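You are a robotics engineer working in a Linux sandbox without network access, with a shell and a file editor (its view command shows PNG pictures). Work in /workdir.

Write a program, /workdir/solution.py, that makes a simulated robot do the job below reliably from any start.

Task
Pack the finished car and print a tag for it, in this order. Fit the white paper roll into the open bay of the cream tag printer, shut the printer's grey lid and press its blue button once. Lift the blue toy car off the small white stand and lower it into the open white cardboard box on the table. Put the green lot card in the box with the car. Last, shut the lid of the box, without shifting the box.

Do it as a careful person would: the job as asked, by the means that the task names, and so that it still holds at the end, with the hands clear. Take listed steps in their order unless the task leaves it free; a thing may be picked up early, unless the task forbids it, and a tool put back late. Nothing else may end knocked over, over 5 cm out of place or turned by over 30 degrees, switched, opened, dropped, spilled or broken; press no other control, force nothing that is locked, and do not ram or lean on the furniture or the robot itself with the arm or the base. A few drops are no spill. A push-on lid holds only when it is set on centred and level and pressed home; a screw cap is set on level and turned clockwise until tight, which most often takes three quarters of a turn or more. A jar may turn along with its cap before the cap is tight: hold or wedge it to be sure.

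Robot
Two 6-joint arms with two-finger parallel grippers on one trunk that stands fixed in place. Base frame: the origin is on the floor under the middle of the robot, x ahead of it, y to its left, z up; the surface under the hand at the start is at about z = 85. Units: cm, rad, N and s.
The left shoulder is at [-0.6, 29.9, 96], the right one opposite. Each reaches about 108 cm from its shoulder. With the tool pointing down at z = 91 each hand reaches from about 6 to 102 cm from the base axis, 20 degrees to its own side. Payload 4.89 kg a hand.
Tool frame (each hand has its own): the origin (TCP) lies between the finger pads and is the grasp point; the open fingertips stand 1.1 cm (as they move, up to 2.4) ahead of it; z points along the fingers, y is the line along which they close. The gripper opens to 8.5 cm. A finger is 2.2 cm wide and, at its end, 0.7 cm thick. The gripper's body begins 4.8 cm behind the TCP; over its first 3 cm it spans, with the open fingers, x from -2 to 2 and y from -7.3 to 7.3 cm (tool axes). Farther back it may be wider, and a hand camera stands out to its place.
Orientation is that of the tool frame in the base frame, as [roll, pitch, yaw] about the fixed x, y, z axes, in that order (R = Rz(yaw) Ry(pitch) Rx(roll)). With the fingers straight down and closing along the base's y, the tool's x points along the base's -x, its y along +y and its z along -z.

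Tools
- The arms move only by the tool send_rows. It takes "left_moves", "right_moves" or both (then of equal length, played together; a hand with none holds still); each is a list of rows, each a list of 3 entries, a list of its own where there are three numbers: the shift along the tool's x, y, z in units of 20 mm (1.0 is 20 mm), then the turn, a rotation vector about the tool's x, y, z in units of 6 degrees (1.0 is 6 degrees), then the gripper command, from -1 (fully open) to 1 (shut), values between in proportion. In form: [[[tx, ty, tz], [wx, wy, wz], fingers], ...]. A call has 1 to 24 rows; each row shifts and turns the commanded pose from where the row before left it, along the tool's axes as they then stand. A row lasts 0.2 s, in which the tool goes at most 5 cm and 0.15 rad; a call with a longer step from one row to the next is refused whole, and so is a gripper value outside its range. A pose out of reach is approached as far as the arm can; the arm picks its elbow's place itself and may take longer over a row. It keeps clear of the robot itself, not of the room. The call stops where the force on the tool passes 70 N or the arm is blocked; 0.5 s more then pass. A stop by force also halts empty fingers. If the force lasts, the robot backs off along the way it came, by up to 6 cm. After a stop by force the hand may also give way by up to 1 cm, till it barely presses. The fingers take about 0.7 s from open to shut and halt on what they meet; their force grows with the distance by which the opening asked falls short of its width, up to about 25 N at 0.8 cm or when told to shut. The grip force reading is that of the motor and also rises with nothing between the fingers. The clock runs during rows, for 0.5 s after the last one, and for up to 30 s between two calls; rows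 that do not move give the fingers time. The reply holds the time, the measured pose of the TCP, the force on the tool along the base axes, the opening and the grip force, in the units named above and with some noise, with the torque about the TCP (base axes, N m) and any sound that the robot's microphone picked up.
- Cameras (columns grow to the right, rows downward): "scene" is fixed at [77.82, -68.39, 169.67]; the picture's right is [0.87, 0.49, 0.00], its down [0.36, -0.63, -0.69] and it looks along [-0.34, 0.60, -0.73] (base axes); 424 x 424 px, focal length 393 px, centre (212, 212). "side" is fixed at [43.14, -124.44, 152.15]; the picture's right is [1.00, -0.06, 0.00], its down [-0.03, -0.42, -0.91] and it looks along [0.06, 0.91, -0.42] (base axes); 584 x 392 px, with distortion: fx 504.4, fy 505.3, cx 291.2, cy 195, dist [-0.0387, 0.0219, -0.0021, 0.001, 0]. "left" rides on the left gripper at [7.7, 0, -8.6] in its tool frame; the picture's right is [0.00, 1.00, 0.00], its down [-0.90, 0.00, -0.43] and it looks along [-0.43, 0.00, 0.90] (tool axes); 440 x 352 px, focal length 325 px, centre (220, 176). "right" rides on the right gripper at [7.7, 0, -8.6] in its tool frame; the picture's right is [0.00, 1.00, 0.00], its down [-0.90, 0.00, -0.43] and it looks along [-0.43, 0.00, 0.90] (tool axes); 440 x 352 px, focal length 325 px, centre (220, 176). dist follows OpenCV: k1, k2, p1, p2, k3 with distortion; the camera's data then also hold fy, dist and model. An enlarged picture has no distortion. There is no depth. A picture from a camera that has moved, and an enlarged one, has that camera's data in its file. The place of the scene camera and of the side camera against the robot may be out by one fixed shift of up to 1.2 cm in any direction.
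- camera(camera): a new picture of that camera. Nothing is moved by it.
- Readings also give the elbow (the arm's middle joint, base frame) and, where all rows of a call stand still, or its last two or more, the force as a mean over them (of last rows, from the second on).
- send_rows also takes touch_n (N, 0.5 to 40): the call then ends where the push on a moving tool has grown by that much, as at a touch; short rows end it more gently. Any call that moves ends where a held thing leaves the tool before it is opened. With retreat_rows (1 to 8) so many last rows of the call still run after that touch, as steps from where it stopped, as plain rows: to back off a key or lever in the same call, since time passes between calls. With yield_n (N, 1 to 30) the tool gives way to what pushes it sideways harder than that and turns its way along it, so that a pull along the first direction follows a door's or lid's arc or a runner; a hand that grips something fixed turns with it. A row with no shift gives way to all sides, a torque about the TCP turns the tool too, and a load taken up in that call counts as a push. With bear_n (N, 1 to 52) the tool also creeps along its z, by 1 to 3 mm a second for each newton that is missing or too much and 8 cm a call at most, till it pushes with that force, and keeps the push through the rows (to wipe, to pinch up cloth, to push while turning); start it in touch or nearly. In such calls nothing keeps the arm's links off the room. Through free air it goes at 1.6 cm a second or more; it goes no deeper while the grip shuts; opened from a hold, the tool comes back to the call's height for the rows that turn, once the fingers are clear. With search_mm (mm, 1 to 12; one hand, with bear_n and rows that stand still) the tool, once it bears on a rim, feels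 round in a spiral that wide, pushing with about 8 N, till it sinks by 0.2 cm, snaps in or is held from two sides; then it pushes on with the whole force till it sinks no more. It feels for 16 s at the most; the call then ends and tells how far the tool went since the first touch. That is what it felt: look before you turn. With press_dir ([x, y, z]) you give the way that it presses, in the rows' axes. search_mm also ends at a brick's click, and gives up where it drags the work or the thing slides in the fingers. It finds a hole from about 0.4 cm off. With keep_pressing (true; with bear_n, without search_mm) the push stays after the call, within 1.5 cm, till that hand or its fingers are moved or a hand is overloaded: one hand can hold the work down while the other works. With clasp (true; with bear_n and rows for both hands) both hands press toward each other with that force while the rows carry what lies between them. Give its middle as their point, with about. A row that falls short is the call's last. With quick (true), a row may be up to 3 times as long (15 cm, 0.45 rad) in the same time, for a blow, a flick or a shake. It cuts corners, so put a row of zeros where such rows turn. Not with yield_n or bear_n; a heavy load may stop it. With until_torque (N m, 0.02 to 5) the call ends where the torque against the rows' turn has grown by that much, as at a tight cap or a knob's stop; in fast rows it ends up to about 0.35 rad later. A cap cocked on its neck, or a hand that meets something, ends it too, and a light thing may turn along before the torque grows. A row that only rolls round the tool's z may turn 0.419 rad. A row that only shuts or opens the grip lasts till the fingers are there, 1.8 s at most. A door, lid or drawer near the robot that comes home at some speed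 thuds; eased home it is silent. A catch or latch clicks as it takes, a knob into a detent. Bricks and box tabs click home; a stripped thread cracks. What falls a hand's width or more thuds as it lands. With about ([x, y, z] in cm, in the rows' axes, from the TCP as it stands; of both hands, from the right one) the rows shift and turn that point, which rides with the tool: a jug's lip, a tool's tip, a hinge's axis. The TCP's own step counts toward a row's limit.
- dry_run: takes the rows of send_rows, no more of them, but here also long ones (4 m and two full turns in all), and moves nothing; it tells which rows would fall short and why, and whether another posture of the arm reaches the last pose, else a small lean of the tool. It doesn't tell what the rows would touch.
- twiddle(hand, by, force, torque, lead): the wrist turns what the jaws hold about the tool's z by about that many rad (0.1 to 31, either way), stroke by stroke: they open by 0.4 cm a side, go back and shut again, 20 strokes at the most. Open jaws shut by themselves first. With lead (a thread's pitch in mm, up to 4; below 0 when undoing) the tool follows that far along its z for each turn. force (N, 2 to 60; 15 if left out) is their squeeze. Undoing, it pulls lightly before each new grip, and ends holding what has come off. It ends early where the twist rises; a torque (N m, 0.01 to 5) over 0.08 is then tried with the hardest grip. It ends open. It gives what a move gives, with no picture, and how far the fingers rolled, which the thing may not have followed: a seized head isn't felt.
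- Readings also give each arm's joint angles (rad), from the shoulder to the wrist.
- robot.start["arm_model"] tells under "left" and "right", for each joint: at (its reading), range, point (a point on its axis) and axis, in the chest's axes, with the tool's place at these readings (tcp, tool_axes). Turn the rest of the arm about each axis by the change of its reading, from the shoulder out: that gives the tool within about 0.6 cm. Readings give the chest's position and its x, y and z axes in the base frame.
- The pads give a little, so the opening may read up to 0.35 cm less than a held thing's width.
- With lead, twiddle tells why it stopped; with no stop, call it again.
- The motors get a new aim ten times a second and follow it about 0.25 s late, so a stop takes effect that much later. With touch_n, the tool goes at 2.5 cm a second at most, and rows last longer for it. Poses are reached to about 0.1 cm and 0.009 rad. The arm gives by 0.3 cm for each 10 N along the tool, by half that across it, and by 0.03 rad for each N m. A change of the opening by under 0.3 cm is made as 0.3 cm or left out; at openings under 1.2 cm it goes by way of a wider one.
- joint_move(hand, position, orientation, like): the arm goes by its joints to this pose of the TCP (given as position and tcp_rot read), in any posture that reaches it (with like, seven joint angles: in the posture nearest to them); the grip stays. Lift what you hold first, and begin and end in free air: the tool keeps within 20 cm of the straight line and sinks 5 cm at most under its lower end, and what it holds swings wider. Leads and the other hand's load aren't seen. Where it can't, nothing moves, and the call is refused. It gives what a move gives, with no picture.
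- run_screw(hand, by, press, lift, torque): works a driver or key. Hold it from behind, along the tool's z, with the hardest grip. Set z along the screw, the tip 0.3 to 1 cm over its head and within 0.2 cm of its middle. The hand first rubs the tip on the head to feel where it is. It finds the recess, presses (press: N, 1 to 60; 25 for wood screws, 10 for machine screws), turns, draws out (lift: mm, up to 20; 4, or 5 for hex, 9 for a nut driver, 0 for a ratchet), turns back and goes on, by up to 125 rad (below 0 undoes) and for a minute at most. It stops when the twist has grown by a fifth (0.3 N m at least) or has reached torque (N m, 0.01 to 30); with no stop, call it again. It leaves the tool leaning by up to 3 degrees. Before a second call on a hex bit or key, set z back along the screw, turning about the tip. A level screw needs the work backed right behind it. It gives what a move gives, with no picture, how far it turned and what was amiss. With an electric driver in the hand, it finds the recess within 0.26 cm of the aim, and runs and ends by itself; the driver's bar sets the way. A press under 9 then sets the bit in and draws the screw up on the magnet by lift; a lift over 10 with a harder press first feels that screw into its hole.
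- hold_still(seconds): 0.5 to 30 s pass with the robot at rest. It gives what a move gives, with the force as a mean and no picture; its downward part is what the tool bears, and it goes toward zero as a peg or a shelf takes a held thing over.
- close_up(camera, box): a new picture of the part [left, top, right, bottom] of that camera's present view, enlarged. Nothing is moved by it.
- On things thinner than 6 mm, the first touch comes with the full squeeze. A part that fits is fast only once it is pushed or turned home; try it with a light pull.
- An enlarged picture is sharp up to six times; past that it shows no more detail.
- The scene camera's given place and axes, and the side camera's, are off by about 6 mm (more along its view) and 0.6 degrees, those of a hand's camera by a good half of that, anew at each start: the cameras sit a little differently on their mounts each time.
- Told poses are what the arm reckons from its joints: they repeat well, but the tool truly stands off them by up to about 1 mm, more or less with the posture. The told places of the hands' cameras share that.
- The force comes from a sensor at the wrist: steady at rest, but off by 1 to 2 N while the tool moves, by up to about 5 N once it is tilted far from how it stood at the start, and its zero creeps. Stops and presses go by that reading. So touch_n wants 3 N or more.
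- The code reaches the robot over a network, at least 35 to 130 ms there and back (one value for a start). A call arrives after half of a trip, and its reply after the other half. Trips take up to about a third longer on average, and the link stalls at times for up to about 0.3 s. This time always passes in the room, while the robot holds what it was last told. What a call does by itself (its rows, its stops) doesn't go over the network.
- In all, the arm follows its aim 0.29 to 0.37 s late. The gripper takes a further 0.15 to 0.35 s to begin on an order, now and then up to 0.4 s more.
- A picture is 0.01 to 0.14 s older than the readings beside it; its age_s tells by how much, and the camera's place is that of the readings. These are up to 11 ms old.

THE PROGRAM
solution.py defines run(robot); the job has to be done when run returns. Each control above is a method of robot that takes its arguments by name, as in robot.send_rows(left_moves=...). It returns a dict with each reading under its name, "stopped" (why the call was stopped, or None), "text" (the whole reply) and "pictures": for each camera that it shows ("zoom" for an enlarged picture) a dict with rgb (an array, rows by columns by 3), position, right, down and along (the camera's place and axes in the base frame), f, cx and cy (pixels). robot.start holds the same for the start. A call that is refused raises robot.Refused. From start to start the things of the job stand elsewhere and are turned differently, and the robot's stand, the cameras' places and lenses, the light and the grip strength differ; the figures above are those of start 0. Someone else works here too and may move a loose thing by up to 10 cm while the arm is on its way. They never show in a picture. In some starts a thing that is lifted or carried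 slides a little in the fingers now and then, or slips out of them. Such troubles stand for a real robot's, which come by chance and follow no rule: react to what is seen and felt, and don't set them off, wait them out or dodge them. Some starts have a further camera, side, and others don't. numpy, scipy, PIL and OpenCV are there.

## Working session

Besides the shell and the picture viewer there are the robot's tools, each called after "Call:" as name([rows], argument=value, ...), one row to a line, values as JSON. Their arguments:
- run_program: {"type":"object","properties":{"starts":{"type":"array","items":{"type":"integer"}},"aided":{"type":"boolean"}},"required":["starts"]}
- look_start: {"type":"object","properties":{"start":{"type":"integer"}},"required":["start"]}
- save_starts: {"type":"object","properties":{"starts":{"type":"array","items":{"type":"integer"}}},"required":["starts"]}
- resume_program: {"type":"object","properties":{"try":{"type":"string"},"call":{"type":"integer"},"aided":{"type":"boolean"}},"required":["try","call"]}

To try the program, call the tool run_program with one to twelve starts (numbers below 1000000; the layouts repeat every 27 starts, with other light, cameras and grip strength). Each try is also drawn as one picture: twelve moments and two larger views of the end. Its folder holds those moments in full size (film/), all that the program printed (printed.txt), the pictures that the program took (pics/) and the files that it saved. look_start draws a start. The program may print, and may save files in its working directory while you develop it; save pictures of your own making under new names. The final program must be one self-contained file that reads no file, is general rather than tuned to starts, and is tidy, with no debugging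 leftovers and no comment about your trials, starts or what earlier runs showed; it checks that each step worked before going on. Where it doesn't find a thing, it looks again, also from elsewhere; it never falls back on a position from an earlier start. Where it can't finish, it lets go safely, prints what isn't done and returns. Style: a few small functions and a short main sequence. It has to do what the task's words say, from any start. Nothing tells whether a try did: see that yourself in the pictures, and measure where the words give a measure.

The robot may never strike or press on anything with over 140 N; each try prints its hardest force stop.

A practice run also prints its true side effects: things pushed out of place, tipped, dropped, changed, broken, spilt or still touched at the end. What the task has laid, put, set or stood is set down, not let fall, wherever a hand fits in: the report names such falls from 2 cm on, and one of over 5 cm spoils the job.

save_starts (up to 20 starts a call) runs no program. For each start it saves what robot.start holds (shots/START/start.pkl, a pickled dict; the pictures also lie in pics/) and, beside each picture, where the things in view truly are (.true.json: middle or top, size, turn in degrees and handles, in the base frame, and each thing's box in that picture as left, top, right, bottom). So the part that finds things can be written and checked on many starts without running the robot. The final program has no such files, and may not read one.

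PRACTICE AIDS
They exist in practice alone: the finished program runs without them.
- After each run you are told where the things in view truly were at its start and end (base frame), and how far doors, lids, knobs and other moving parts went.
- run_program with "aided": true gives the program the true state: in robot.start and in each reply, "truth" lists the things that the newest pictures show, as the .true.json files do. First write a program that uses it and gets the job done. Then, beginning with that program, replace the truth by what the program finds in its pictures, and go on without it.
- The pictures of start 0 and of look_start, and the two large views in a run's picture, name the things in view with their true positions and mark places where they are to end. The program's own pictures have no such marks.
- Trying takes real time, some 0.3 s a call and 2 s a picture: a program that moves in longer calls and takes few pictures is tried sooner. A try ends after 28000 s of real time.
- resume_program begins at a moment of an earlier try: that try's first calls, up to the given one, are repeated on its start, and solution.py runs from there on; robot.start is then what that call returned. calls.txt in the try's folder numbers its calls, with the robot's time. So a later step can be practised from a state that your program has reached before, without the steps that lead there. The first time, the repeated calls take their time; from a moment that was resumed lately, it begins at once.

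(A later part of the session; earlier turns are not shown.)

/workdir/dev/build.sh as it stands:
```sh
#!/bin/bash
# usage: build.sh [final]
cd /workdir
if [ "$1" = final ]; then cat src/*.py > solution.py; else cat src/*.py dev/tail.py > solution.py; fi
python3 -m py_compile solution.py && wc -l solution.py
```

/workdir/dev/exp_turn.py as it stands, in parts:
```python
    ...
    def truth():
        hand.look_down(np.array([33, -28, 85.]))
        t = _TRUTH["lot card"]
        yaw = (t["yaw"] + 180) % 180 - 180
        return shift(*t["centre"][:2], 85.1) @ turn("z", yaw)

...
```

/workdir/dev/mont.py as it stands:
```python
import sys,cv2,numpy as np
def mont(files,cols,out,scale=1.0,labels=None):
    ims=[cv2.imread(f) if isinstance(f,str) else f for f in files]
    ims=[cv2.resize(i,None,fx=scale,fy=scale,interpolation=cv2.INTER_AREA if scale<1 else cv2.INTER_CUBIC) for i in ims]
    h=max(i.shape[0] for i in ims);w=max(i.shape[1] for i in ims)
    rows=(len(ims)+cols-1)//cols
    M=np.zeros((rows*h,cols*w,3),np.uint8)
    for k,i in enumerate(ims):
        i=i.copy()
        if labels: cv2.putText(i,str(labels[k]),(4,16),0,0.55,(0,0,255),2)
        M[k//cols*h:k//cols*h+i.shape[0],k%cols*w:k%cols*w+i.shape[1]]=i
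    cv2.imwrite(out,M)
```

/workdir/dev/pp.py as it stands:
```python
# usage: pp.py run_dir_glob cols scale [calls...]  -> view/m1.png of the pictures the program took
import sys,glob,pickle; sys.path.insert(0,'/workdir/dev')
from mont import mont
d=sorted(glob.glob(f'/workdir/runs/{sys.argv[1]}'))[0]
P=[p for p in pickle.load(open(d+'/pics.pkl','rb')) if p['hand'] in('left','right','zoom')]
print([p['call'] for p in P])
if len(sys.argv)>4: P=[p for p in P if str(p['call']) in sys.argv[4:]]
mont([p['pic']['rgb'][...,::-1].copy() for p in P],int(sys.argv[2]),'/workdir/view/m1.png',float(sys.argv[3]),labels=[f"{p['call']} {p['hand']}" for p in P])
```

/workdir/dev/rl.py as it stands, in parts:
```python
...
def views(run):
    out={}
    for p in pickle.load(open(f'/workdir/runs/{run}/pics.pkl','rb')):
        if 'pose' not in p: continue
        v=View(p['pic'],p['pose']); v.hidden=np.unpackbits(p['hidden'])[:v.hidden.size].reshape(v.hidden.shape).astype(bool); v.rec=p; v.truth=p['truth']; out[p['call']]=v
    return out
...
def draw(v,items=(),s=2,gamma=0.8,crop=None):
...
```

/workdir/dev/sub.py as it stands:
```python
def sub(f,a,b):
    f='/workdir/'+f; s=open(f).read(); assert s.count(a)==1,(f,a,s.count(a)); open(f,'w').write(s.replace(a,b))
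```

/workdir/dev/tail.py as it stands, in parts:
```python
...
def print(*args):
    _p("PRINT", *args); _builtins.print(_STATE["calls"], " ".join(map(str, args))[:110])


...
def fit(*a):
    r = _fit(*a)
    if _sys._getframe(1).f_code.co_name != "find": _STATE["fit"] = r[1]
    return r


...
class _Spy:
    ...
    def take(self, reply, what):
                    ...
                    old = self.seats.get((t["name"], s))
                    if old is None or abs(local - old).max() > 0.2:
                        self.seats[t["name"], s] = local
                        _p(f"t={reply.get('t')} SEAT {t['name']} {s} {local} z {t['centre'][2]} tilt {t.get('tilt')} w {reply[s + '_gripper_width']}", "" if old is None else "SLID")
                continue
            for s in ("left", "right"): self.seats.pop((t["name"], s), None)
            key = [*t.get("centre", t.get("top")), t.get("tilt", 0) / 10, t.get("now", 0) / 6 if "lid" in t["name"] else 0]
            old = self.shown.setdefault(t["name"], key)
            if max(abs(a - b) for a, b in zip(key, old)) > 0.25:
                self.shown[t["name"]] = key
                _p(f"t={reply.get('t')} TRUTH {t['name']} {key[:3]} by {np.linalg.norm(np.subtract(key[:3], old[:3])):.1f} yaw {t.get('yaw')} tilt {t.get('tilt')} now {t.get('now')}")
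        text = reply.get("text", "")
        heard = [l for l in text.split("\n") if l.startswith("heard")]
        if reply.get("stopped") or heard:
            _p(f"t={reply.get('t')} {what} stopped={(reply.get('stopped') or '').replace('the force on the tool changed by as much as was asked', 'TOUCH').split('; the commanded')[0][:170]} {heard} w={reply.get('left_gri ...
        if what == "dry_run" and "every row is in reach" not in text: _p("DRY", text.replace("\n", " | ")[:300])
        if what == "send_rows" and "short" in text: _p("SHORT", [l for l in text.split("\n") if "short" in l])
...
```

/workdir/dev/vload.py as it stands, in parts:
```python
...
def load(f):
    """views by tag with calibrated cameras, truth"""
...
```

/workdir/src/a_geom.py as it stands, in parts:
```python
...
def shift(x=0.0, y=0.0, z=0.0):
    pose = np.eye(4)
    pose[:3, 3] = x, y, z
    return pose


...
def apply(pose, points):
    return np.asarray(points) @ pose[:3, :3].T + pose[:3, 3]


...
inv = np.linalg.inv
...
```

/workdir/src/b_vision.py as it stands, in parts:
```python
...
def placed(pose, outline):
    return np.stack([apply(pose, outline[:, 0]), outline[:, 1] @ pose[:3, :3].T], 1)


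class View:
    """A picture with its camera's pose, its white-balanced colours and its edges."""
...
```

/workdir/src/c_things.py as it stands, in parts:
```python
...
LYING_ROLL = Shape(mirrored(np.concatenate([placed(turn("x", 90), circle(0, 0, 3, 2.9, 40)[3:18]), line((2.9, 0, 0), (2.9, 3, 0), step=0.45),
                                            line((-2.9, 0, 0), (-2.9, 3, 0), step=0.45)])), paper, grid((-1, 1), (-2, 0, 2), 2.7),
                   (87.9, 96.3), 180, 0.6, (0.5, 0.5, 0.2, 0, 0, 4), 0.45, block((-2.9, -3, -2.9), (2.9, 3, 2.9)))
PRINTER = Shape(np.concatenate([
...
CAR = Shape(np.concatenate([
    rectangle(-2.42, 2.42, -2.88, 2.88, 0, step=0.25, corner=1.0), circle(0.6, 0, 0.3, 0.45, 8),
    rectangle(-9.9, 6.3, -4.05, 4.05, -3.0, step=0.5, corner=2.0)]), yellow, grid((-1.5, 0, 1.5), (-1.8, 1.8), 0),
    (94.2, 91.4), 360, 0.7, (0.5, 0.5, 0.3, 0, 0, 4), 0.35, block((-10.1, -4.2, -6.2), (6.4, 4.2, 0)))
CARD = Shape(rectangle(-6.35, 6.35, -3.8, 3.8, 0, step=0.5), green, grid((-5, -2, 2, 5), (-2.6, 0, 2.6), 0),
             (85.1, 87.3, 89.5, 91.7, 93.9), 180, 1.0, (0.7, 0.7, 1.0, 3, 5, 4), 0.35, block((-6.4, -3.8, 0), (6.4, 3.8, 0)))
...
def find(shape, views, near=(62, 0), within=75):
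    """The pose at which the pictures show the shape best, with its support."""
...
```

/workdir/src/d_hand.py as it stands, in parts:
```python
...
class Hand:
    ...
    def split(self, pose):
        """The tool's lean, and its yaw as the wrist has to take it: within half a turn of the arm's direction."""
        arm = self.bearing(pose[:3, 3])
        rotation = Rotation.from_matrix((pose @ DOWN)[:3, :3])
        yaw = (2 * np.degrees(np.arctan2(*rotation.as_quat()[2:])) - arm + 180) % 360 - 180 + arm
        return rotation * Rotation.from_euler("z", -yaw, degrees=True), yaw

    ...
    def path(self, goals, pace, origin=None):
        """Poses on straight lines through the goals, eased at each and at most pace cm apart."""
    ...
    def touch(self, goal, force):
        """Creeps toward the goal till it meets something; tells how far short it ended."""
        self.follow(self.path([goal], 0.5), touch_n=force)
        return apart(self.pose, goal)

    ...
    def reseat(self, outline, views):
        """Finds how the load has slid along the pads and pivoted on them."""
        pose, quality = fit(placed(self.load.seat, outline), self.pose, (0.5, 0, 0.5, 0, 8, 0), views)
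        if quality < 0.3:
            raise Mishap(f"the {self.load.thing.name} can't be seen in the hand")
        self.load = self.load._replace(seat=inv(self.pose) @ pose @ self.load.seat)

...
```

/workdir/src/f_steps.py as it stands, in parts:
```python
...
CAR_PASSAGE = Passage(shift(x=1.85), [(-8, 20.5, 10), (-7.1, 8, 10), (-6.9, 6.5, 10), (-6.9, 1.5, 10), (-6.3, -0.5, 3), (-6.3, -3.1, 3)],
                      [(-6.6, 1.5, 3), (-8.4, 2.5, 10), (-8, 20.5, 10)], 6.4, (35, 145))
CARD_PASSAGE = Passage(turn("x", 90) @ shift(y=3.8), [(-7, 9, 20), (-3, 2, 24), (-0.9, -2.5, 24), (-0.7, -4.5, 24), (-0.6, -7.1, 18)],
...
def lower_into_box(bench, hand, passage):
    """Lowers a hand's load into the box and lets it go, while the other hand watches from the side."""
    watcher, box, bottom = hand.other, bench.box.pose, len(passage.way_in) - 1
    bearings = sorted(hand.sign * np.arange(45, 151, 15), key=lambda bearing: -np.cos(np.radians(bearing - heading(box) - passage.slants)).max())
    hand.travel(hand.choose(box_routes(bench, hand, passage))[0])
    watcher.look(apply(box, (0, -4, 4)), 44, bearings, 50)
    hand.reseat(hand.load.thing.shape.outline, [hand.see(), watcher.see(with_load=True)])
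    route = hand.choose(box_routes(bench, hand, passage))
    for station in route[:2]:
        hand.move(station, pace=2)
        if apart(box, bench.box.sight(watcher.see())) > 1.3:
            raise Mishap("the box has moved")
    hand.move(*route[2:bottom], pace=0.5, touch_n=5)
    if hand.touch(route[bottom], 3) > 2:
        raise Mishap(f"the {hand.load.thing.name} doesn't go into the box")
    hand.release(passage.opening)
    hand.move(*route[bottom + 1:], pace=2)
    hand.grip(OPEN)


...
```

```bash
cd /workdir && awk '/pack_card/,/end t/' runs/042_start51/log.txt | cut -c1-170; python3 dev/pp.py '042_start51' 4 1 | cut -c1-400
```

```text
[117] == pack_card t 239.7 cpu 12.8
[122] check (other 0.62) box q 0.62 at [30.55  4.53 93.7 ] 72 err [ 0.02 -0.04 -0.  ] 0.6
[126] check (other 0.66) box q 0.66 at [30.42  4.34 93.7 ] 71 err [-0.2   0.02 -0.  ] -0.0
[126] BOXMEAN2 lid 100.0 true 101.1 box q 0.00 at [30.48  4.43 93.7 ] 71 err [-0.09 -0.01 -0.  ] 0.3
[134] check (other 0.82) card q 0.82 at [ 38.73 -41.9   91.44] 90 err [-0.1  -0.27 -0.26] 0.5
[138] check (other 0.69) card q 0.85 at [ 38.92 -41.85  91.66] 89 err [-0.15 -0.08 -0.04] -0.8
[140] t=295.5 TRUTH lot card [38.6, -41.9, 92.1] by 0.6 yaw -90.0 tilt 21 now None
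[141] t=298.1 SEAT lot card right [0.   0.02 4.5 ] z 102.1 tilt 21 w 0.04 
[151] reseat card q 0.68 by [-0.22  0.   -0.52] pivot -0.1 middle err [-0.14  0.07 -0.24] tilt 70 true 110
[154] lower_into_box (other 0.58) box q 0.58 at [30.48  4.21 93.7 ] 71 err [-0.31 -0.08 -0.  ] 0.3
[156] lower_into_box (other 0.52) box q 0.52 at [30.61  4.26 93.7 ] 70 err [-0.22 -0.19 -0.  ] -0.7
[158] touch short 0.08
[159] t=329.9 TRUTH toy car [36.6, 2.2, 88.9] by 0.3 yaw 161.0 tilt 0 now None
[159] t=329.9 TRUTH toy box [36.1, 2.6, 89.3] by 0.3 yaw 71.0 tilt 0 now None
[159] t=329.9 TRUTH lot card [32.5, 3.6, 89.0] by 46.0 yaw 71.0 tilt 107 now None
[159] t=329.9 TRUTH box lid [29.7, 4.8, 99.8] by 0.4 yaw None tilt None now 101.3
[160] t=333.9 TRUTH lot card [32.6, 3.6, 88.9] by 0.1 yaw 71.0 tilt 115 now None
[165] check (other 0.63) box q 0.63 at [30.75  4.23 93.7 ] 71 err [-0.2  -0.01 -0.  ] -0.0
[165] BOXMEAN1 lid 100.0 true 101.4 box q 0.00 at [30.75  4.23 93.7 ] 71 err [-0.2  -0.01 -0.  ] -0.0
[165] share green 0.144
[165] == shut_box t 344.7 cpu 14.7
[165] room 2 of 2 20.77
[170] t=361.4 TRUTH box lid [36.6, 2.4, 94.2] by 9.2 yaw None tilt None now 5.3
[172] t=364.8 TRUTH box lid [36.6, 2.4, 93.6] by 0.6 yaw None tilt None now -0.0
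[172] t=364.8 send_rows stopped=stopped in row 9 (left hand): TOUCH ['heard: thud'] w=0.0,8.46
[172] touch short 0.98
[177] share pale 1.0
[177] share blue 0.0
[183] PRINT All done.
[183] end t 383.8
[0, 0, 1, 2, 5, 8, 11, 15, 18, 21, 24, 30, 32, 40, 41, 58, 67, 74, 79, 83, 86, 88, 99, 100, 101, 104, 106, 117, 122, 126, 131, 134, 138, 149, 150, 151, 154, 156, 165, 177]
```

```bash
cd /workdir && cat > dev/margins.py <<'EOF'
# margins of the vision tests in the logs of the given runs
import glob,re,sys,collections,numpy as np
Q=collections.defaultdict(list); E=collections.defaultdict(list)
for pat in sys.argv[1:]:
  for d in sorted(glob.glob(f'/workdir/runs/{pat}_start*')):
    try: L=open(d+'/log.txt').read().split('\n')
    except Exception: continue
    tag=d.split('/')[-1].replace('_start','/'); step=''
    for l in L:
        if '] == ' in l: step=l.split()[2]
        m=re.match(r'\[\d+\] (find|check|lower_into_box|BOXMEAN\d)(?: \(other ([\d.]+)\))?(?: lid \S+ true \S+)? (\w+) q ([\d.]+) at \[.*?\] \S+ err \[(.*?)\] (\S+)',l)
        if m:
            e=np.array(m[5].split(),float); k=f'{m[1]} {m[3]}'+(' '+step if m[3]=='car' and m[1]=='find' else '')
            if np.hypot(*e[:2])>3: Q['FALSE '+k].append((-float(m[4]),tag))
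            else:
                if not m[1].startswith('BOXMEAN'): Q[k].append((float(m[4]),tag))
                E[k].append((-round(float(np.hypot(*e[:2])),2),tag))
        m=re.match(r'\[\d+\] share (\w+) (\S+)',l)
        if m: Q[f'share {m[1]} {step}'].append((float(m[2]),tag))
        m=re.match(r'\[\d+\] reseat (\w+) q (\S+) .*middle err \[(.*?)\]',l)
        if m: Q['reseat '+m[1]].append((float(m[2]),tag)); E['reseat '+m[1]].append((-round(float(abs(np.array(m[3].split(),float)).max()),2),tag))
        m=re.match(r'\[\d+\] touch short (\S+)',l)
        if m: Q['short '+step].append((float(m[1]),tag))
for k in sorted(Q):
    v=sorted(Q[k]); s=lambda t:f'{abs(t[0]):.2f}@{t[1]}'
    if k.startswith(('share','short')):
        v=[t for t in v if t[0]>0 or 'shut' in k] or v
        print(f'{k:28} n={len(v)} low',*map(s,v[:2]),'high',*map(s,v[-2:]))
    else: print(f'{k:28} n={len(v)} med {abs(v[len(v)//2][0]):.2f} worst',*map(s,v[:3]),'| err',*map(s,sorted(E[k])[:2]))
EOF
python3 dev/margins.py 034 035 036 040 042
```

```text
FALSE find lying             n=31 med 0.37 worst 0.55@036/22 0.49@036/16 0.48@035/11 | err
FALSE find roll              n=12 med 0.35 worst 0.38@040/20 0.37@040/19 0.36@040/19 | err
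check box                    n=385 med 0.69 worst 0.48@040/20 0.51@042/44 0.52@034/4 | err 0.49@040/20 0.44@035/23
check car                    n=100 med 0.61 worst 0.51@036/16 0.51@042/44 0.53@034/4 | err 0.60@035/10 0.53@034/3
check card                   n=172 med 0.80 worst 0.08@040/7 0.10@040/7 0.39@040/20 | err 0.32@040/19 0.31@040/20
check lying                  n=10 med 0.61 worst 0.41@040/20 0.47@040/19 0.49@040/19 | err 0.69@040/19 0.45@040/20
check printer                n=221 med 0.75 worst 0.50@034/1 0.50@034/6 0.50@035/9 | err 0.34@040/19 0.33@040/19
check roll                   n=124 med 0.78 worst 0.02@034/5 0.03@040/19 0.10@034/3 | err 2.89@042/48 0.34@035/23
find box                     n=43 med 0.59 worst 0.40@036/16 0.42@034/3 0.45@042/43 | err 0.50@042/51 0.49@034/6
find car load_roll           n=43 med 0.74 worst 0.70@040/2 0.71@034/6 0.71@035/12 | err 0.61@040/20 0.42@034/1
find car pack_car            n=50 med 0.77 worst 0.64@036/16 0.66@036/26 0.68@036/13 | err 0.47@034/3 0.45@036/16
find card                    n=100 med 0.76 worst 0.31@034/23 0.31@034/23 0.45@040/20 | err 1.78@034/23 1.78@034/23
find lying                   n=38 med 0.32 worst 0.23@036/13 0.27@034/3 0.27@035/14 | err 0.86@042/45 0.69@034/3
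find printer                 n=43 med 0.71 worst 0.63@040/20 0.66@036/22 0.66@040/5 | err 0.48@035/9 0.45@040/19
find roll                    n=57 med 0.75 worst 0.33@040/5 0.50@042/51 0.55@040/20 | err 1.83@040/5 0.46@042/51
find screwdriver             n=43 med 0.45 worst 0.38@040/21 0.39@034/7 0.39@035/11 | err 1.02@042/47 0.85@034/3
lower_into_box box           n=148 med 0.54 worst 0.37@042/44 0.39@034/3 0.39@042/49 | err 0.65@035/14 0.61@042/47
reseat car                   n=41 med 0.46 worst 0.35@034/4 0.38@042/49 0.38@042/53 | err 0.90@036/16 0.76@042/52
reseat card                  n=33 med 0.58 worst 0.45@040/7 0.45@042/42 0.50@035/12 | err 0.62@042/45 0.48@034/5
reseat roll                  n=43 med 0.56 worst 0.34@042/47 0.39@034/6 0.41@034/4 | err 0.20@040/2 0.18@034/25
share blue shut_box          n=33 low 0.00@034/0 0.00@034/1 high 0.00@042/52 0.00@042/53
share green pack_card        n=37 low 0.00@036/18 0.00@036/26 high 0.15@040/21 0.15@035/11
share pale load_roll         n=40 low 1.00@034/0 1.00@034/1 high 1.00@042/52 1.00@042/53
share pale print_tag         n=40 low 0.71@034/1 0.71@034/2 high 1.00@036/26 1.00@042/53
share pale shut_box          n=33 low 0.99@034/2 0.99@042/43 high 1.00@042/52 1.00@042/53
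share pale shut_printer      n=40 low 0.00@034/0 0.00@034/1 high 0.00@042/52 0.00@042/53
short load_roll              n=43 low 0.95@034/23 0.97@034/6 high 1.76@040/19 2.60@040/19
short pack_car               n=41 low 0.91@036/13 0.98@034/4 high 1.85@040/7 1.88@042/52
short pack_card              n=63 low 0.02@042/45 0.03@042/43 high 1.10@040/7 2.80@034/23
short print_tag              n=40 low 0.36@040/19 0.40@034/25 high 0.64@035/9 0.65@040/21
short shut_box               n=33 low 0.91@035/9 0.93@035/10 high 1.04@042/50 1.06@035/14
short shut_printer           n=40 low 0.84@034/1 0.84@034/7 high 0.95@036/16 0.95@036/22
```

```bash
cd /workdir && grep -H "reseat car" runs/03[456]_*/log.txt runs/04[02]_*/log.txt | sed 's/runs.//;s/.log.txt//' | awk '{print}' | cut -c1-150 | sort -t'q' -k2 | head -50 | cut -c1-130 | awk 'NR%2==1'; echo; grep -H "find lying" runs/03[456]_*/log.txt runs/04[02]_*/log.txt | sed 's/runs.//;s/.log.txt//' | awk '$5>0.42' | cut -c1-130; grep "find roll" runs/042_start51/log.txt; python3 dev/pp.py '042_start51' 3 0.9 5 8 11 15 18 21 >/dev/null
```

```text
034_start4:[101] reseat car q 0.35 by [ 0.01 -0.   -0.17] pivot 0.4 middle err [-0.24 -0.02  0.24] tilt 10 true 10
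042_start49:[99] reseat car q 0.38 by [-0.13 -0.   -0.14] pivot 1.7 middle err [ 0.13  0.07 -0.35] tilt 10 true 10
035_start12:[100] reseat car q 0.41 by [ 0.04 -0.   -0.13] pivot 2.2 middle err [ 0.3  -0.06 -0.48] tilt 10 true 10
035_start10:[100] reseat car q 0.43 by [-0.39  0.    0.25] pivot -0.3 middle err [-0.06  0.06  0.11] tilt 10 true 10
034_start3:[105] reseat car q 0.44 by [ 0.02 -0.   -0.15] pivot 2.8 middle err [ 0.56 -0.05 -0.36] tilt 10 true 10
040_start20:[250] reseat car q 0.44 by [-0.02  0.   -0.2 ] pivot 0.0 middle err [-0.08  0.06 -0.06] tilt 10 true 10
042_start42:[99] reseat car q 0.44 by [-0.33  0.    0.02] pivot 4.3 middle err [ 0.13 -0.   -0.18] tilt 11 true 10
042_start52:[99] reseat car q 0.45 by [ 0.36 -0.   -0.24] pivot 13.7 middle err [ 0.76 -0.01  0.35] tilt 17 true 10
034_start25:[99] reseat car q 0.45 by [-0.08  0.   -0.08] pivot 1.5 middle err [-0.05 -0.   -0.19] tilt 10 true 10
034_start0:[100] reseat car q 0.45 by [-0.37  0.    0.23] pivot -0.2 middle err [-0.21 -0.04 -0.02] tilt 10 true 10
040_start7:[287] reseat card q 0.45 by [0.38 0.   0.51] pivot -1.9 middle err [0.14 0.03 0.16] tilt 70 true 70
035_start14:[104] reseat car q 0.46 by [-0.12 -0.    0.19] pivot 0.0 middle err [-0.04  0.02 -0.08] tilt 10 true 10
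036_start26:[201] reseat car q 0.47 by [ 0.08 -0.   -0.09] pivot 1.4 middle err [ 0.27  0.02 -0.36] tilt 10 true 10
035_start11:[151] reseat car q 0.47 by [-0.63  0.    0.23] pivot 2.6 middle err [-0.18  0.01 -0.05] tilt 11 true 10
035_start15:[99] reseat car q 0.47 by [0.16 0.   0.03] pivot -1.6 middle err [ 0.18 -0.02 -0.17] tilt 10 true 10
042_start45:[101] reseat car q 0.48 by [-0.45 -0.    0.29] pivot -0.7 middle err [-0.3   0.1   0.11] tilt 10 true 10
040_start21:[147] reseat car q 0.49 by [-0.04  0.    0.05] pivot 0.4 middle err [ 0.15 -0.02 -0.2 ] tilt 10 true 10
042_start51:[101] reseat car q 0.50 by [ 0.23  0.   -0.36] pivot 1.2 middle err [ 0.14  0.08 -0.28] tilt 10 true 10
036_start22:[339] reseat car q 0.50 by [-0.21 -0.    0.03] pivot 1.1 middle err [ 0.09  0.   -0.2 ] tilt 10 true 10
035_start12:[150] reseat card q 0.50 by [0.24 0.   0.23] pivot -0.1 middle err [0.11 0.08 0.01] tilt 70 true 70
034_start2:[149] reseat card q 0.51 by [ 0.1  -0.    0.31] pivot 0.6 middle err [ 0.15 -0.04  0.01] tilt 70 true 70
034_start7:[100] reseat car q 0.51 by [-0.35 -0.    0.17] pivot 0.3 middle err [-0.09  0.   -0.08] tilt 10 true 10
034_start1:[99] reseat car q 0.52 by [-0.3   0.    0.32] pivot -1.5 middle err [-0.17 -0.    0.05] tilt 10 true 10
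034_start0:[150] reseat card q 0.52 by [0.07 0.   0.09] pivot 1.9 middle err [ 0.11 -0.01 -0.03] tilt 70 true 70
035_start9:[151] reseat card q 0.53 by [-0.09 -0.   -0.2 ] pivot -0.6 middle err [-0.08 -0.04 -0.05] tilt 70 true 70

034_start0:[22] find lying q 0.47 at [ 74.99 -27.47  99.04] 0 err [31.37 11.47 11.04] 42.3
035_start11:[22] find lying q 0.48 at [ 75.   -27.57  99.06] -1 err [ 1.85 36.73 11.06] -64.6
036_start16:[22] find lying q 0.49 at [ 75.02 -27.5   98.6 ] -0 err [-19.06 -22.42  10.6 ] 50.7
036_start22:[117] find lying q 0.55 at [ 72.78 -26.55  96.57] -180 err [ 11.54 -35.69   8.57] -59.7
040_start19:[182] find lying q 0.49 at [ 63.13 -26.35  87.62] 170 err [-0.12 -0.28 -0.28] 0.7
040_start19:[279] find lying q 0.56 at [ 39.86 -12.49  87.66] 90 err [ 0.19 -0.14 -0.24] -0.2
040_start2:[85] find lying q 0.61 at [ 75.48 -30.84  91.73] -177 err [-0.41  0.19  1.03] -1.5
040_start20:[186] find lying q 0.50 at [ 64.58 -24.48  88.42] 178 err [-0.09  0.28  0.52] -0.1
040_start21:[85] find lying q 0.70 at [ 65.72 -27.34  88.32] 150 err [0.26 0.31 0.42] -1.1
040_start24:[85] find lying q 0.68 at [ 58.51 -28.13  89.78] -169 err [0.26 0.23 0.38] -1.0
040_start5:[85] find lying q 0.73 at [ 69.61 -26.18  88.06] 180 err [-0.32  0.27  0.16] 0.5
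040_start7:[84] find lying q 0.65 at [ 66.82 -25.6   88.92] 0 err [ 0.12 -0.31  1.12] -0.6
042_start50:[22] find lying q 0.46 at [ 75.07 -27.59  98.41] 0 err [17.71 32.79 10.41] 61.0
[22] find roll q 0.50 at [ 38.96 -13.35  91.41] 0 err [-0.44  0.15  0.41] 0.0
```

View /workdir/view/m1.png

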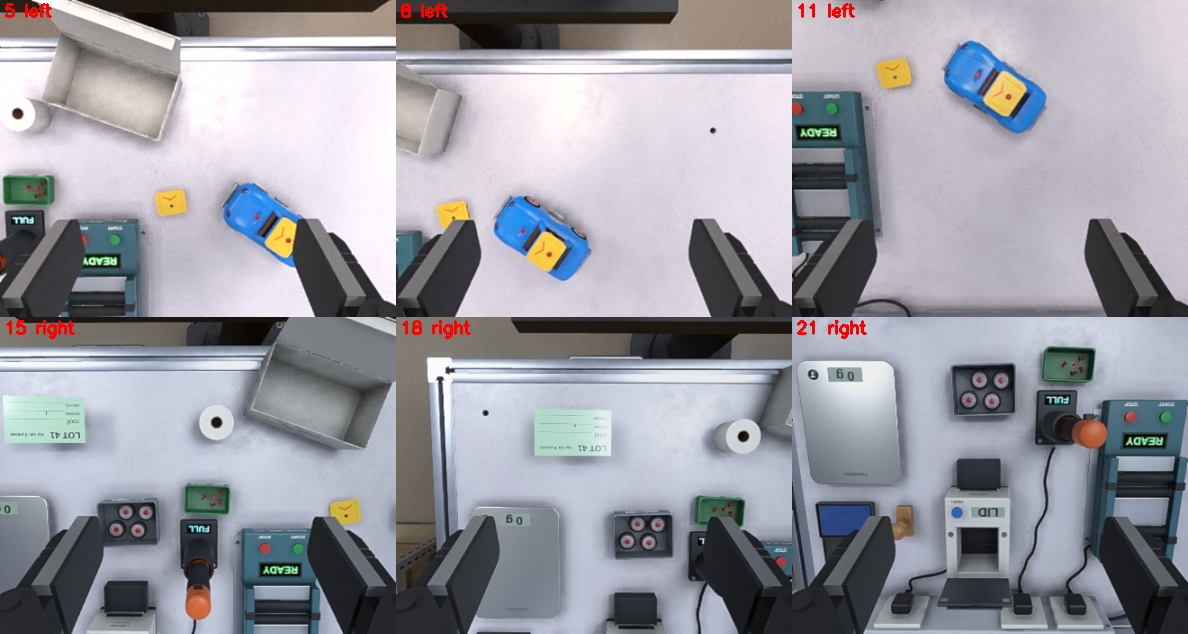

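```bash
cd /workdir && cat > dev/t_reseat.py <<'EOF'
exec(open('/workdir/dev/rl.py').read())
import re
MID={"car":(-1.87,0,-2.7),"card":(0,0,0)}; NAME={"car":"toy car","card":"lot card"}
cases=[]
for d in sorted(glob.glob('/workdir/runs/03[456]_*')+glob.glob('/workdir/runs/04[02]_*')):
    L=open(d+'/log.txt').read(); calls=[(int(c),n) for c,n in re.findall(r'\[(\d+)\] reseat (car|card) ',L)]
    if not calls: continue
    P={p['call']:p for p in pickle.load(open(d+'/pics.pkl','rb')) if 'pose' in p}
    for c,n in calls: cases.append((d[-11:],n,[P[c-1],P[c]]))
pickle.dump(cases,open('/workdir/data/reseat.pkl','wb')); print(len(cases))
EOF
python3 dev/t_reseat.py; cat > dev/t_reseat2.py <<'EOF'
exec(open('/workdir/dev/rl.py').read())
MID={"car":(-1.87,0,-2.7),"card":(0,0,0)}; NAME={"car":"toy car","card":"lot card"}
cases=pickle.load(open('/workdir/data/reseat.pkl','rb'))
def mk(p):
    v=View(p['pic'],p['pose']); v.hidden=np.unpackbits(p['hidden'])[:v.hidden.size].reshape(v.hidden.shape).astype(bool); return v
res={}
for tag,n,(a,b) in cases:
    vs=[mk(a),mk(b)]; S=CAR if n=='car' else CARD; t=b['truth'][NAME[n]]; H=a['hand_pose']
    for spread in ((0.5,0,0.5,0,8,0),(0.5,0,0.5,0,4,0),(0.5,0,0.5,0,2,0),(0.3,0,0.6,0,2,0)):
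        pose,q=fit(placed(a['seat'],S.outline),H,spread,vs); T=pose@a['seat']
        e=(apply(T,MID[n])-t['centre'])@H[:3,:3]; tilt=np.degrees(np.arccos(T[2,2])); te=min(abs(tilt-t['tilt']),abs(180-tilt-t['tilt']))
        D=inv(H)@pose
        res.setdefault((n,spread),[]).append((abs(e[0]),abs(e[2]),abs(np.degrees(np.arctan2(D[0,2],D[0,0]))),te,q))
for k,v in res.items():
    v=np.array(v); print(k,'mean',v.mean(0),'max',v.max(0)[:4],'minq',v[:,4].min().round(2))
EOF
python3 dev/t_reseat2.py
```

```text
74
('car', (0.5, 0, 0.5, 0, 8, 0)) mean [0.17 0.2  1.9  0.45 0.46] max [ 0.76  0.9  13.7   6.64] minq 0.35
('car', (0.5, 0, 0.5, 0, 4, 0)) mean [0.18 0.21 1.18 0.27 0.46] max [1.45 1.5  4.27 3.54] minq 0.35
('car', (0.5, 0, 0.5, 0, 2, 0)) mean [0.21 0.22 1.24 0.25 0.46] max [1.48 1.54 3.06 3.53] minq 0.35
('car', (0.3, 0, 0.6, 0, 2, 0)) mean [0.14 0.21 1.06 0.26 0.46] max [0.76 1.65 2.8  4.01] minq 0.35
('card', (0.5, 0, 0.5, 0, 8, 0)) mean [0.14 0.17 1.33 0.18 0.59] max [0.42 0.62 4.07 0.85] minq 0.45
('card', (0.5, 0, 0.5, 0, 4, 0)) mean [0.14 0.17 1.33 0.18 0.59] max [0.42 0.62 4.07 0.85] minq 0.45
('card', (0.5, 0, 0.5, 0, 2, 0)) mean [0.14 0.17 1.33 0.18 0.59] max [0.42 0.63 4.08 0.85] minq 0.45
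('card', (0.3, 0, 0.6, 0, 2, 0)) mean [0.14 0.17 1.33 0.18 0.59] max [0.42 0.63 4.07 0.85] minq 0.45
```

```bash
cd /workdir && cat > dev/t_lying.py <<'EOF'
exec(open('/workdir/dev/rl.py').read())
import re
for d in sorted(glob.glob('/workdir/runs/040_*'))+['/workdir/runs/'+x for x in ('034_start0','035_start11','036_start16','036_start22','042_start50','042_start51')]:
    L=open(d+'/log.txt').read(); calls=[int(c) for c in re.findall(r'\[(\d+)\] find lying ',L)]
    V=views(d.split('/')[-1]); ks=sorted(V)
    for c in calls:
        vs=[V[k] for k in ks if k<=c][-6:]; t=vs[-1].truth['tag roll']; out=[]
        if '040' in d and t['tilt']<45: continue
        for S in (LYING_ROLL._replace(heights=(87.9,)),LYING_ROLL._replace(heights=(87.9,90.3))):
            pose,q=find(S,vs); out.append(f"q {q:.2f} "+('' if pose is None else f"err {np.linalg.norm(pose[:3,3]-t['centre']):.1f} z {pose[2,3]:.1f}"))
        print(d[-11:],c,'tilt',t['tilt'],'z',t['centre'][2],' | '.join(out),flush=True)
EOF
python3 dev/t_lying.py
```

```text
040_start19 182 tilt 90 z 87.9 q 0.49 err 0.4 z 87.6 | q 0.49 err 0.4 z 87.6
040_start19 239 tilt 90 z 87.9 q 0.40 err 43.3 z 90.3 | q 0.41 err 43.1 z 91.2
040_start19 259 tilt 90 z 87.9 q 0.33 err 41.8 z 89.2 | q 0.33 err 41.8 z 89.2
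040_start19 279 tilt 90 z 87.9 q 0.56 err 0.3 z 87.7 | q 0.56 err 0.3 z 87.7
/040_start2 85 tilt 94 z 90.7 q 0.61 err 1.1 z 91.7 | q 0.61 err 1.1 z 91.7
040_start20 126 tilt 90 z 87.9 q 0.39 err 41.4 z 86.6 | q 0.39 err 41.4 z 86.6
040_start20 146 tilt 90 z 87.9 q 0.39 err 0.9 z 88.8 | q 0.39 err 0.9 z 88.8
040_start20 166 tilt 90 z 87.9 q 0.53 err 0.4 z 88.2 | q 0.40 err 40.2 z 91.0
040_start20 186 tilt 90 z 87.9 q 0.50 err 0.6 z 88.4 | q 0.50 err 0.6 z 88.4
040_start21 85 tilt 90 z 87.9 q 0.70 err 0.6 z 88.3 | q 0.70 err 0.6 z 88.3
040_start24 85 tilt 90 z 89.4 q 0.68 err 0.5 z 89.8 | q 0.68 err 0.5 z 89.8
/040_start5 85 tilt 90 z 87.9 q 0.73 err 0.4 z 88.1 | q 0.73 err 0.4 z 88.1
/040_start7 84 tilt 90 z 87.8 q 0.65 err 1.2 z 88.9 | q 0.65 err 1.2 z 88.9
/034_start0 22 tilt 0 z 88.0 q 0.37 err 34.8 z 87.7 | q 0.36 err 34.8 z 87.7
035_start11 22 tilt 0 z 88.0 q 0.42 err 38.0 z 88.3 | q 0.42 err 38.0 z 88.3
036_start16 22 tilt 0 z 88.0 q 0.31 err 32.1 z 87.5 | q 0.38 err 33.6 z 89.0
036_start16 73 tilt 0 z 88.0 q 0.27 err 0.1 z 88.0 | q 0.27 err 0.1 z 88.0
036_start16 111 tilt 0 z 88.0 q 0.32 err 0.7 z 87.3 | q 0.32 err 0.7 z 87.3
036_start22 22 tilt 0 z 88.0 q 0.30 err 0.4 z 87.8 | q 0.30 err 0.4 z 87.8
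036_start22 71 tilt 0 z 88.0 q 0.31 err 1.2 z 86.9 | q 0.31 err 1.2 z 86.9
036_start22 117 tilt 0 z 88.0 q 0.29 err 0.4 z 87.9 | q 0.29 err 0.4 z 87.9
036_start22 163 tilt 0 z 88.0 q 0.30 err 0.4 z 88.0 | q 0.30 err 0.4 z 88.0
042_start50 22 tilt 0 z 88.0 q 0.33 err 1.0 z 88.9 | q 0.33 err 1.0 z 88.9
042_start51 22 tilt 0 z 88.0 q 0.30 err 51.8 z 86.5 | q 0.33 err 40.7 z 90.0
```

```bash
cd /workdir && cat > dev/t_reseat2.py <<'EOF'
exec(open('/workdir/dev/rl.py').read())
MID={"car":(-1.87,0,-2.7),"card":(0,0,0)}; NAME={"car":"toy car","card":"lot card"}
cases=pickle.load(open('/workdir/data/reseat.pkl','rb'))
def mk(p):
    v=View(p['pic'],p['pose']); v.hidden=np.unpackbits(p['hidden'])[:v.hidden.size].reshape(v.hidden.shape).astype(bool); return v
res={}
for tag,n,(a,b) in cases:
    if n!='car': continue
    vs=[mk(a),mk(b)]; S=CAR if n=='car' else CARD; t=b['truth'][NAME[n]]; H=a['hand_pose']
    e0=(t['centre']-apply(H@a['seat'],MID[n]))@H[:3,:3]; row=[]
    for name,spread,zs in (('old',(0.5,0,0.5,0,8,0),(0,)),('ms3',(0.4,0,0.4,0,3,0),(0,0.8,1.6)),('ms5',(0.4,0,0.4,0,5,0),(0,0.8,1.6))):
        pose,q=max((fit(placed(a['seat'],S.outline),H@shift(z=z),spread,vs) for z in zs),key=lambda f:f[1]); T=pose@a['seat']
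        e=(apply(T,MID[n])-t['centre'])@H[:3,:3]; tilt=np.degrees(np.arccos(T[2,2])); te=min(abs(tilt-t['tilt']),abs(180-tilt-t['tilt']))
        D=inv(H)@pose; piv=np.degrees(np.arctan2(D[0,2],D[0,0]))
        res.setdefault((n,name),[]).append((abs(e[0]),abs(e[2]),abs(piv),te,q)); row.append((e[0],e[2],piv,q))
    if abs(np.array(row)[:,:2]).max()>0.6 or abs(e0).max()>0.7: print(tag,'true slide',e0,'tilt',t['tilt'],*map(np.array,row))
for k,v in res.items():
    v=np.array(v); print(k,'mean',v.mean(0),'max',v.max(0)[:4],'minq',v[:,4].min().round(2))
EOF
python3 dev/t_reseat2.py
```

```text
036_start16 true slide [-0.02  0.19 -0.08] tilt 14 [-0.03 -0.9  -6.65  0.45] [ 0.75 -1.65 -0.88  0.55] [ 0.01 -0.86 -8.31  0.43]
042_start52 true slide [ 0.45  0.01 -0.38] tilt 10 [ 0.76  0.35 13.7   0.45] [-0.31  0.19  3.47  0.42] [ 0.74  0.36 13.58  0.45]
('car', 'old') mean [0.17 0.2  1.9  0.45 0.46] max [ 0.76  0.9  13.7   6.64] minq 0.35
('car', 'ms3') mean [0.18 0.2  1.23 0.3  0.47] max [0.75 1.65 4.32 4.01] minq 0.35
('car', 'ms5') mean [0.17 0.19 1.92 0.46 0.46] max [ 0.74  0.86 13.58  6.55] minq 0.35
```

```bash
cd /workdir && cat > dev/t_reseat3.py <<'EOF'
exec(open('/workdir/dev/rl.py').read())
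cases=pickle.load(open('/workdir/data/reseat.pkl','rb'))
def mk(p):
    v=View(p['pic'],p['pose']); v.hidden=np.unpackbits(p['hidden'])[:v.hidden.size].reshape(v.hidden.shape).astype(bool); return v
ims=[]
for tag,n,(a,b) in cases:
    if n!='car' or tag not in('036_start16','042_start52'): continue
    vs=[mk(a),mk(b)]; H=a['hand_pose']
    pose,q=fit(placed(a['seat'],CAR.outline),H,(0.5,0,0.5,0,8,0),vs)
    ims+=[draw(vs[0],[(CAR.outline,H@a['seat']),(CAR.outline,pose@a['seat'])],1)[:352,:352],draw(vs[1],[(CAR.outline,H@a['seat']),(CAR.outline,pose@a['seat'])],2,crop=352)]
mont(ims,4,'/workdir/view/m1.png',1)
EOF
python3 dev/t_reseat3.py
```

```text
(no output)
```

View /workdir/view/m1.png

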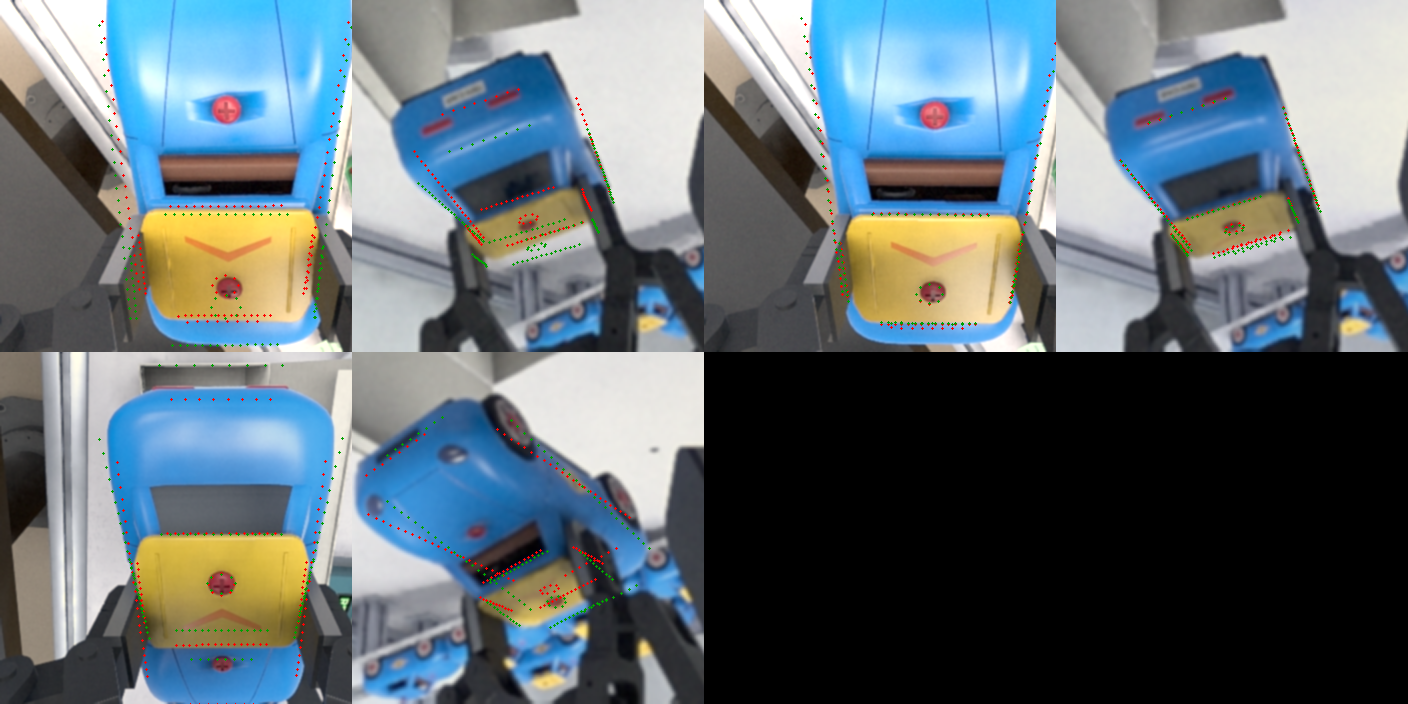

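```bash
cd /workdir && python3 - <<'EOF'
import sys; sys.path.insert(0,'dev')
from sub import sub
sub('src/c_things.py','(87.9, 96.3), 180','(87.9,), 180')
sub('src/d_hand.py','(0.5, 0, 0.5, 0, 8, 0), views)\n        if quality < 0.3:','(0.4, 0, 0.5, 0, 4, 0), views)\n        if quality < 0.25:')
sub('src/f_steps.py','if hand.touch(route[bottom], 3) > 2:','if hand.touch(route[bottom], 3) > 2.5:')
sub('src/f_steps.py','[(-6.6, 1.5, 3), (-8.4, 2.5, 10), (-8, 20.5, 10)], 6.4,','[(-6.35, 0.3, 3), (-6.6, 1.5, 3), (-8.4, 2.5, 10), (-8, 20.5, 10)], 6.15,')
sub('dev/tail.py','if max(abs(a - b) for a, b in zip(key, old)) > 0.25:','if max(abs(a - b) for a, b in zip(key, old)) > (0.05 if t["name"] == "toy box" else 0.25):')
EOF
dev/build.sh
```

```text
1158 solution.py
```

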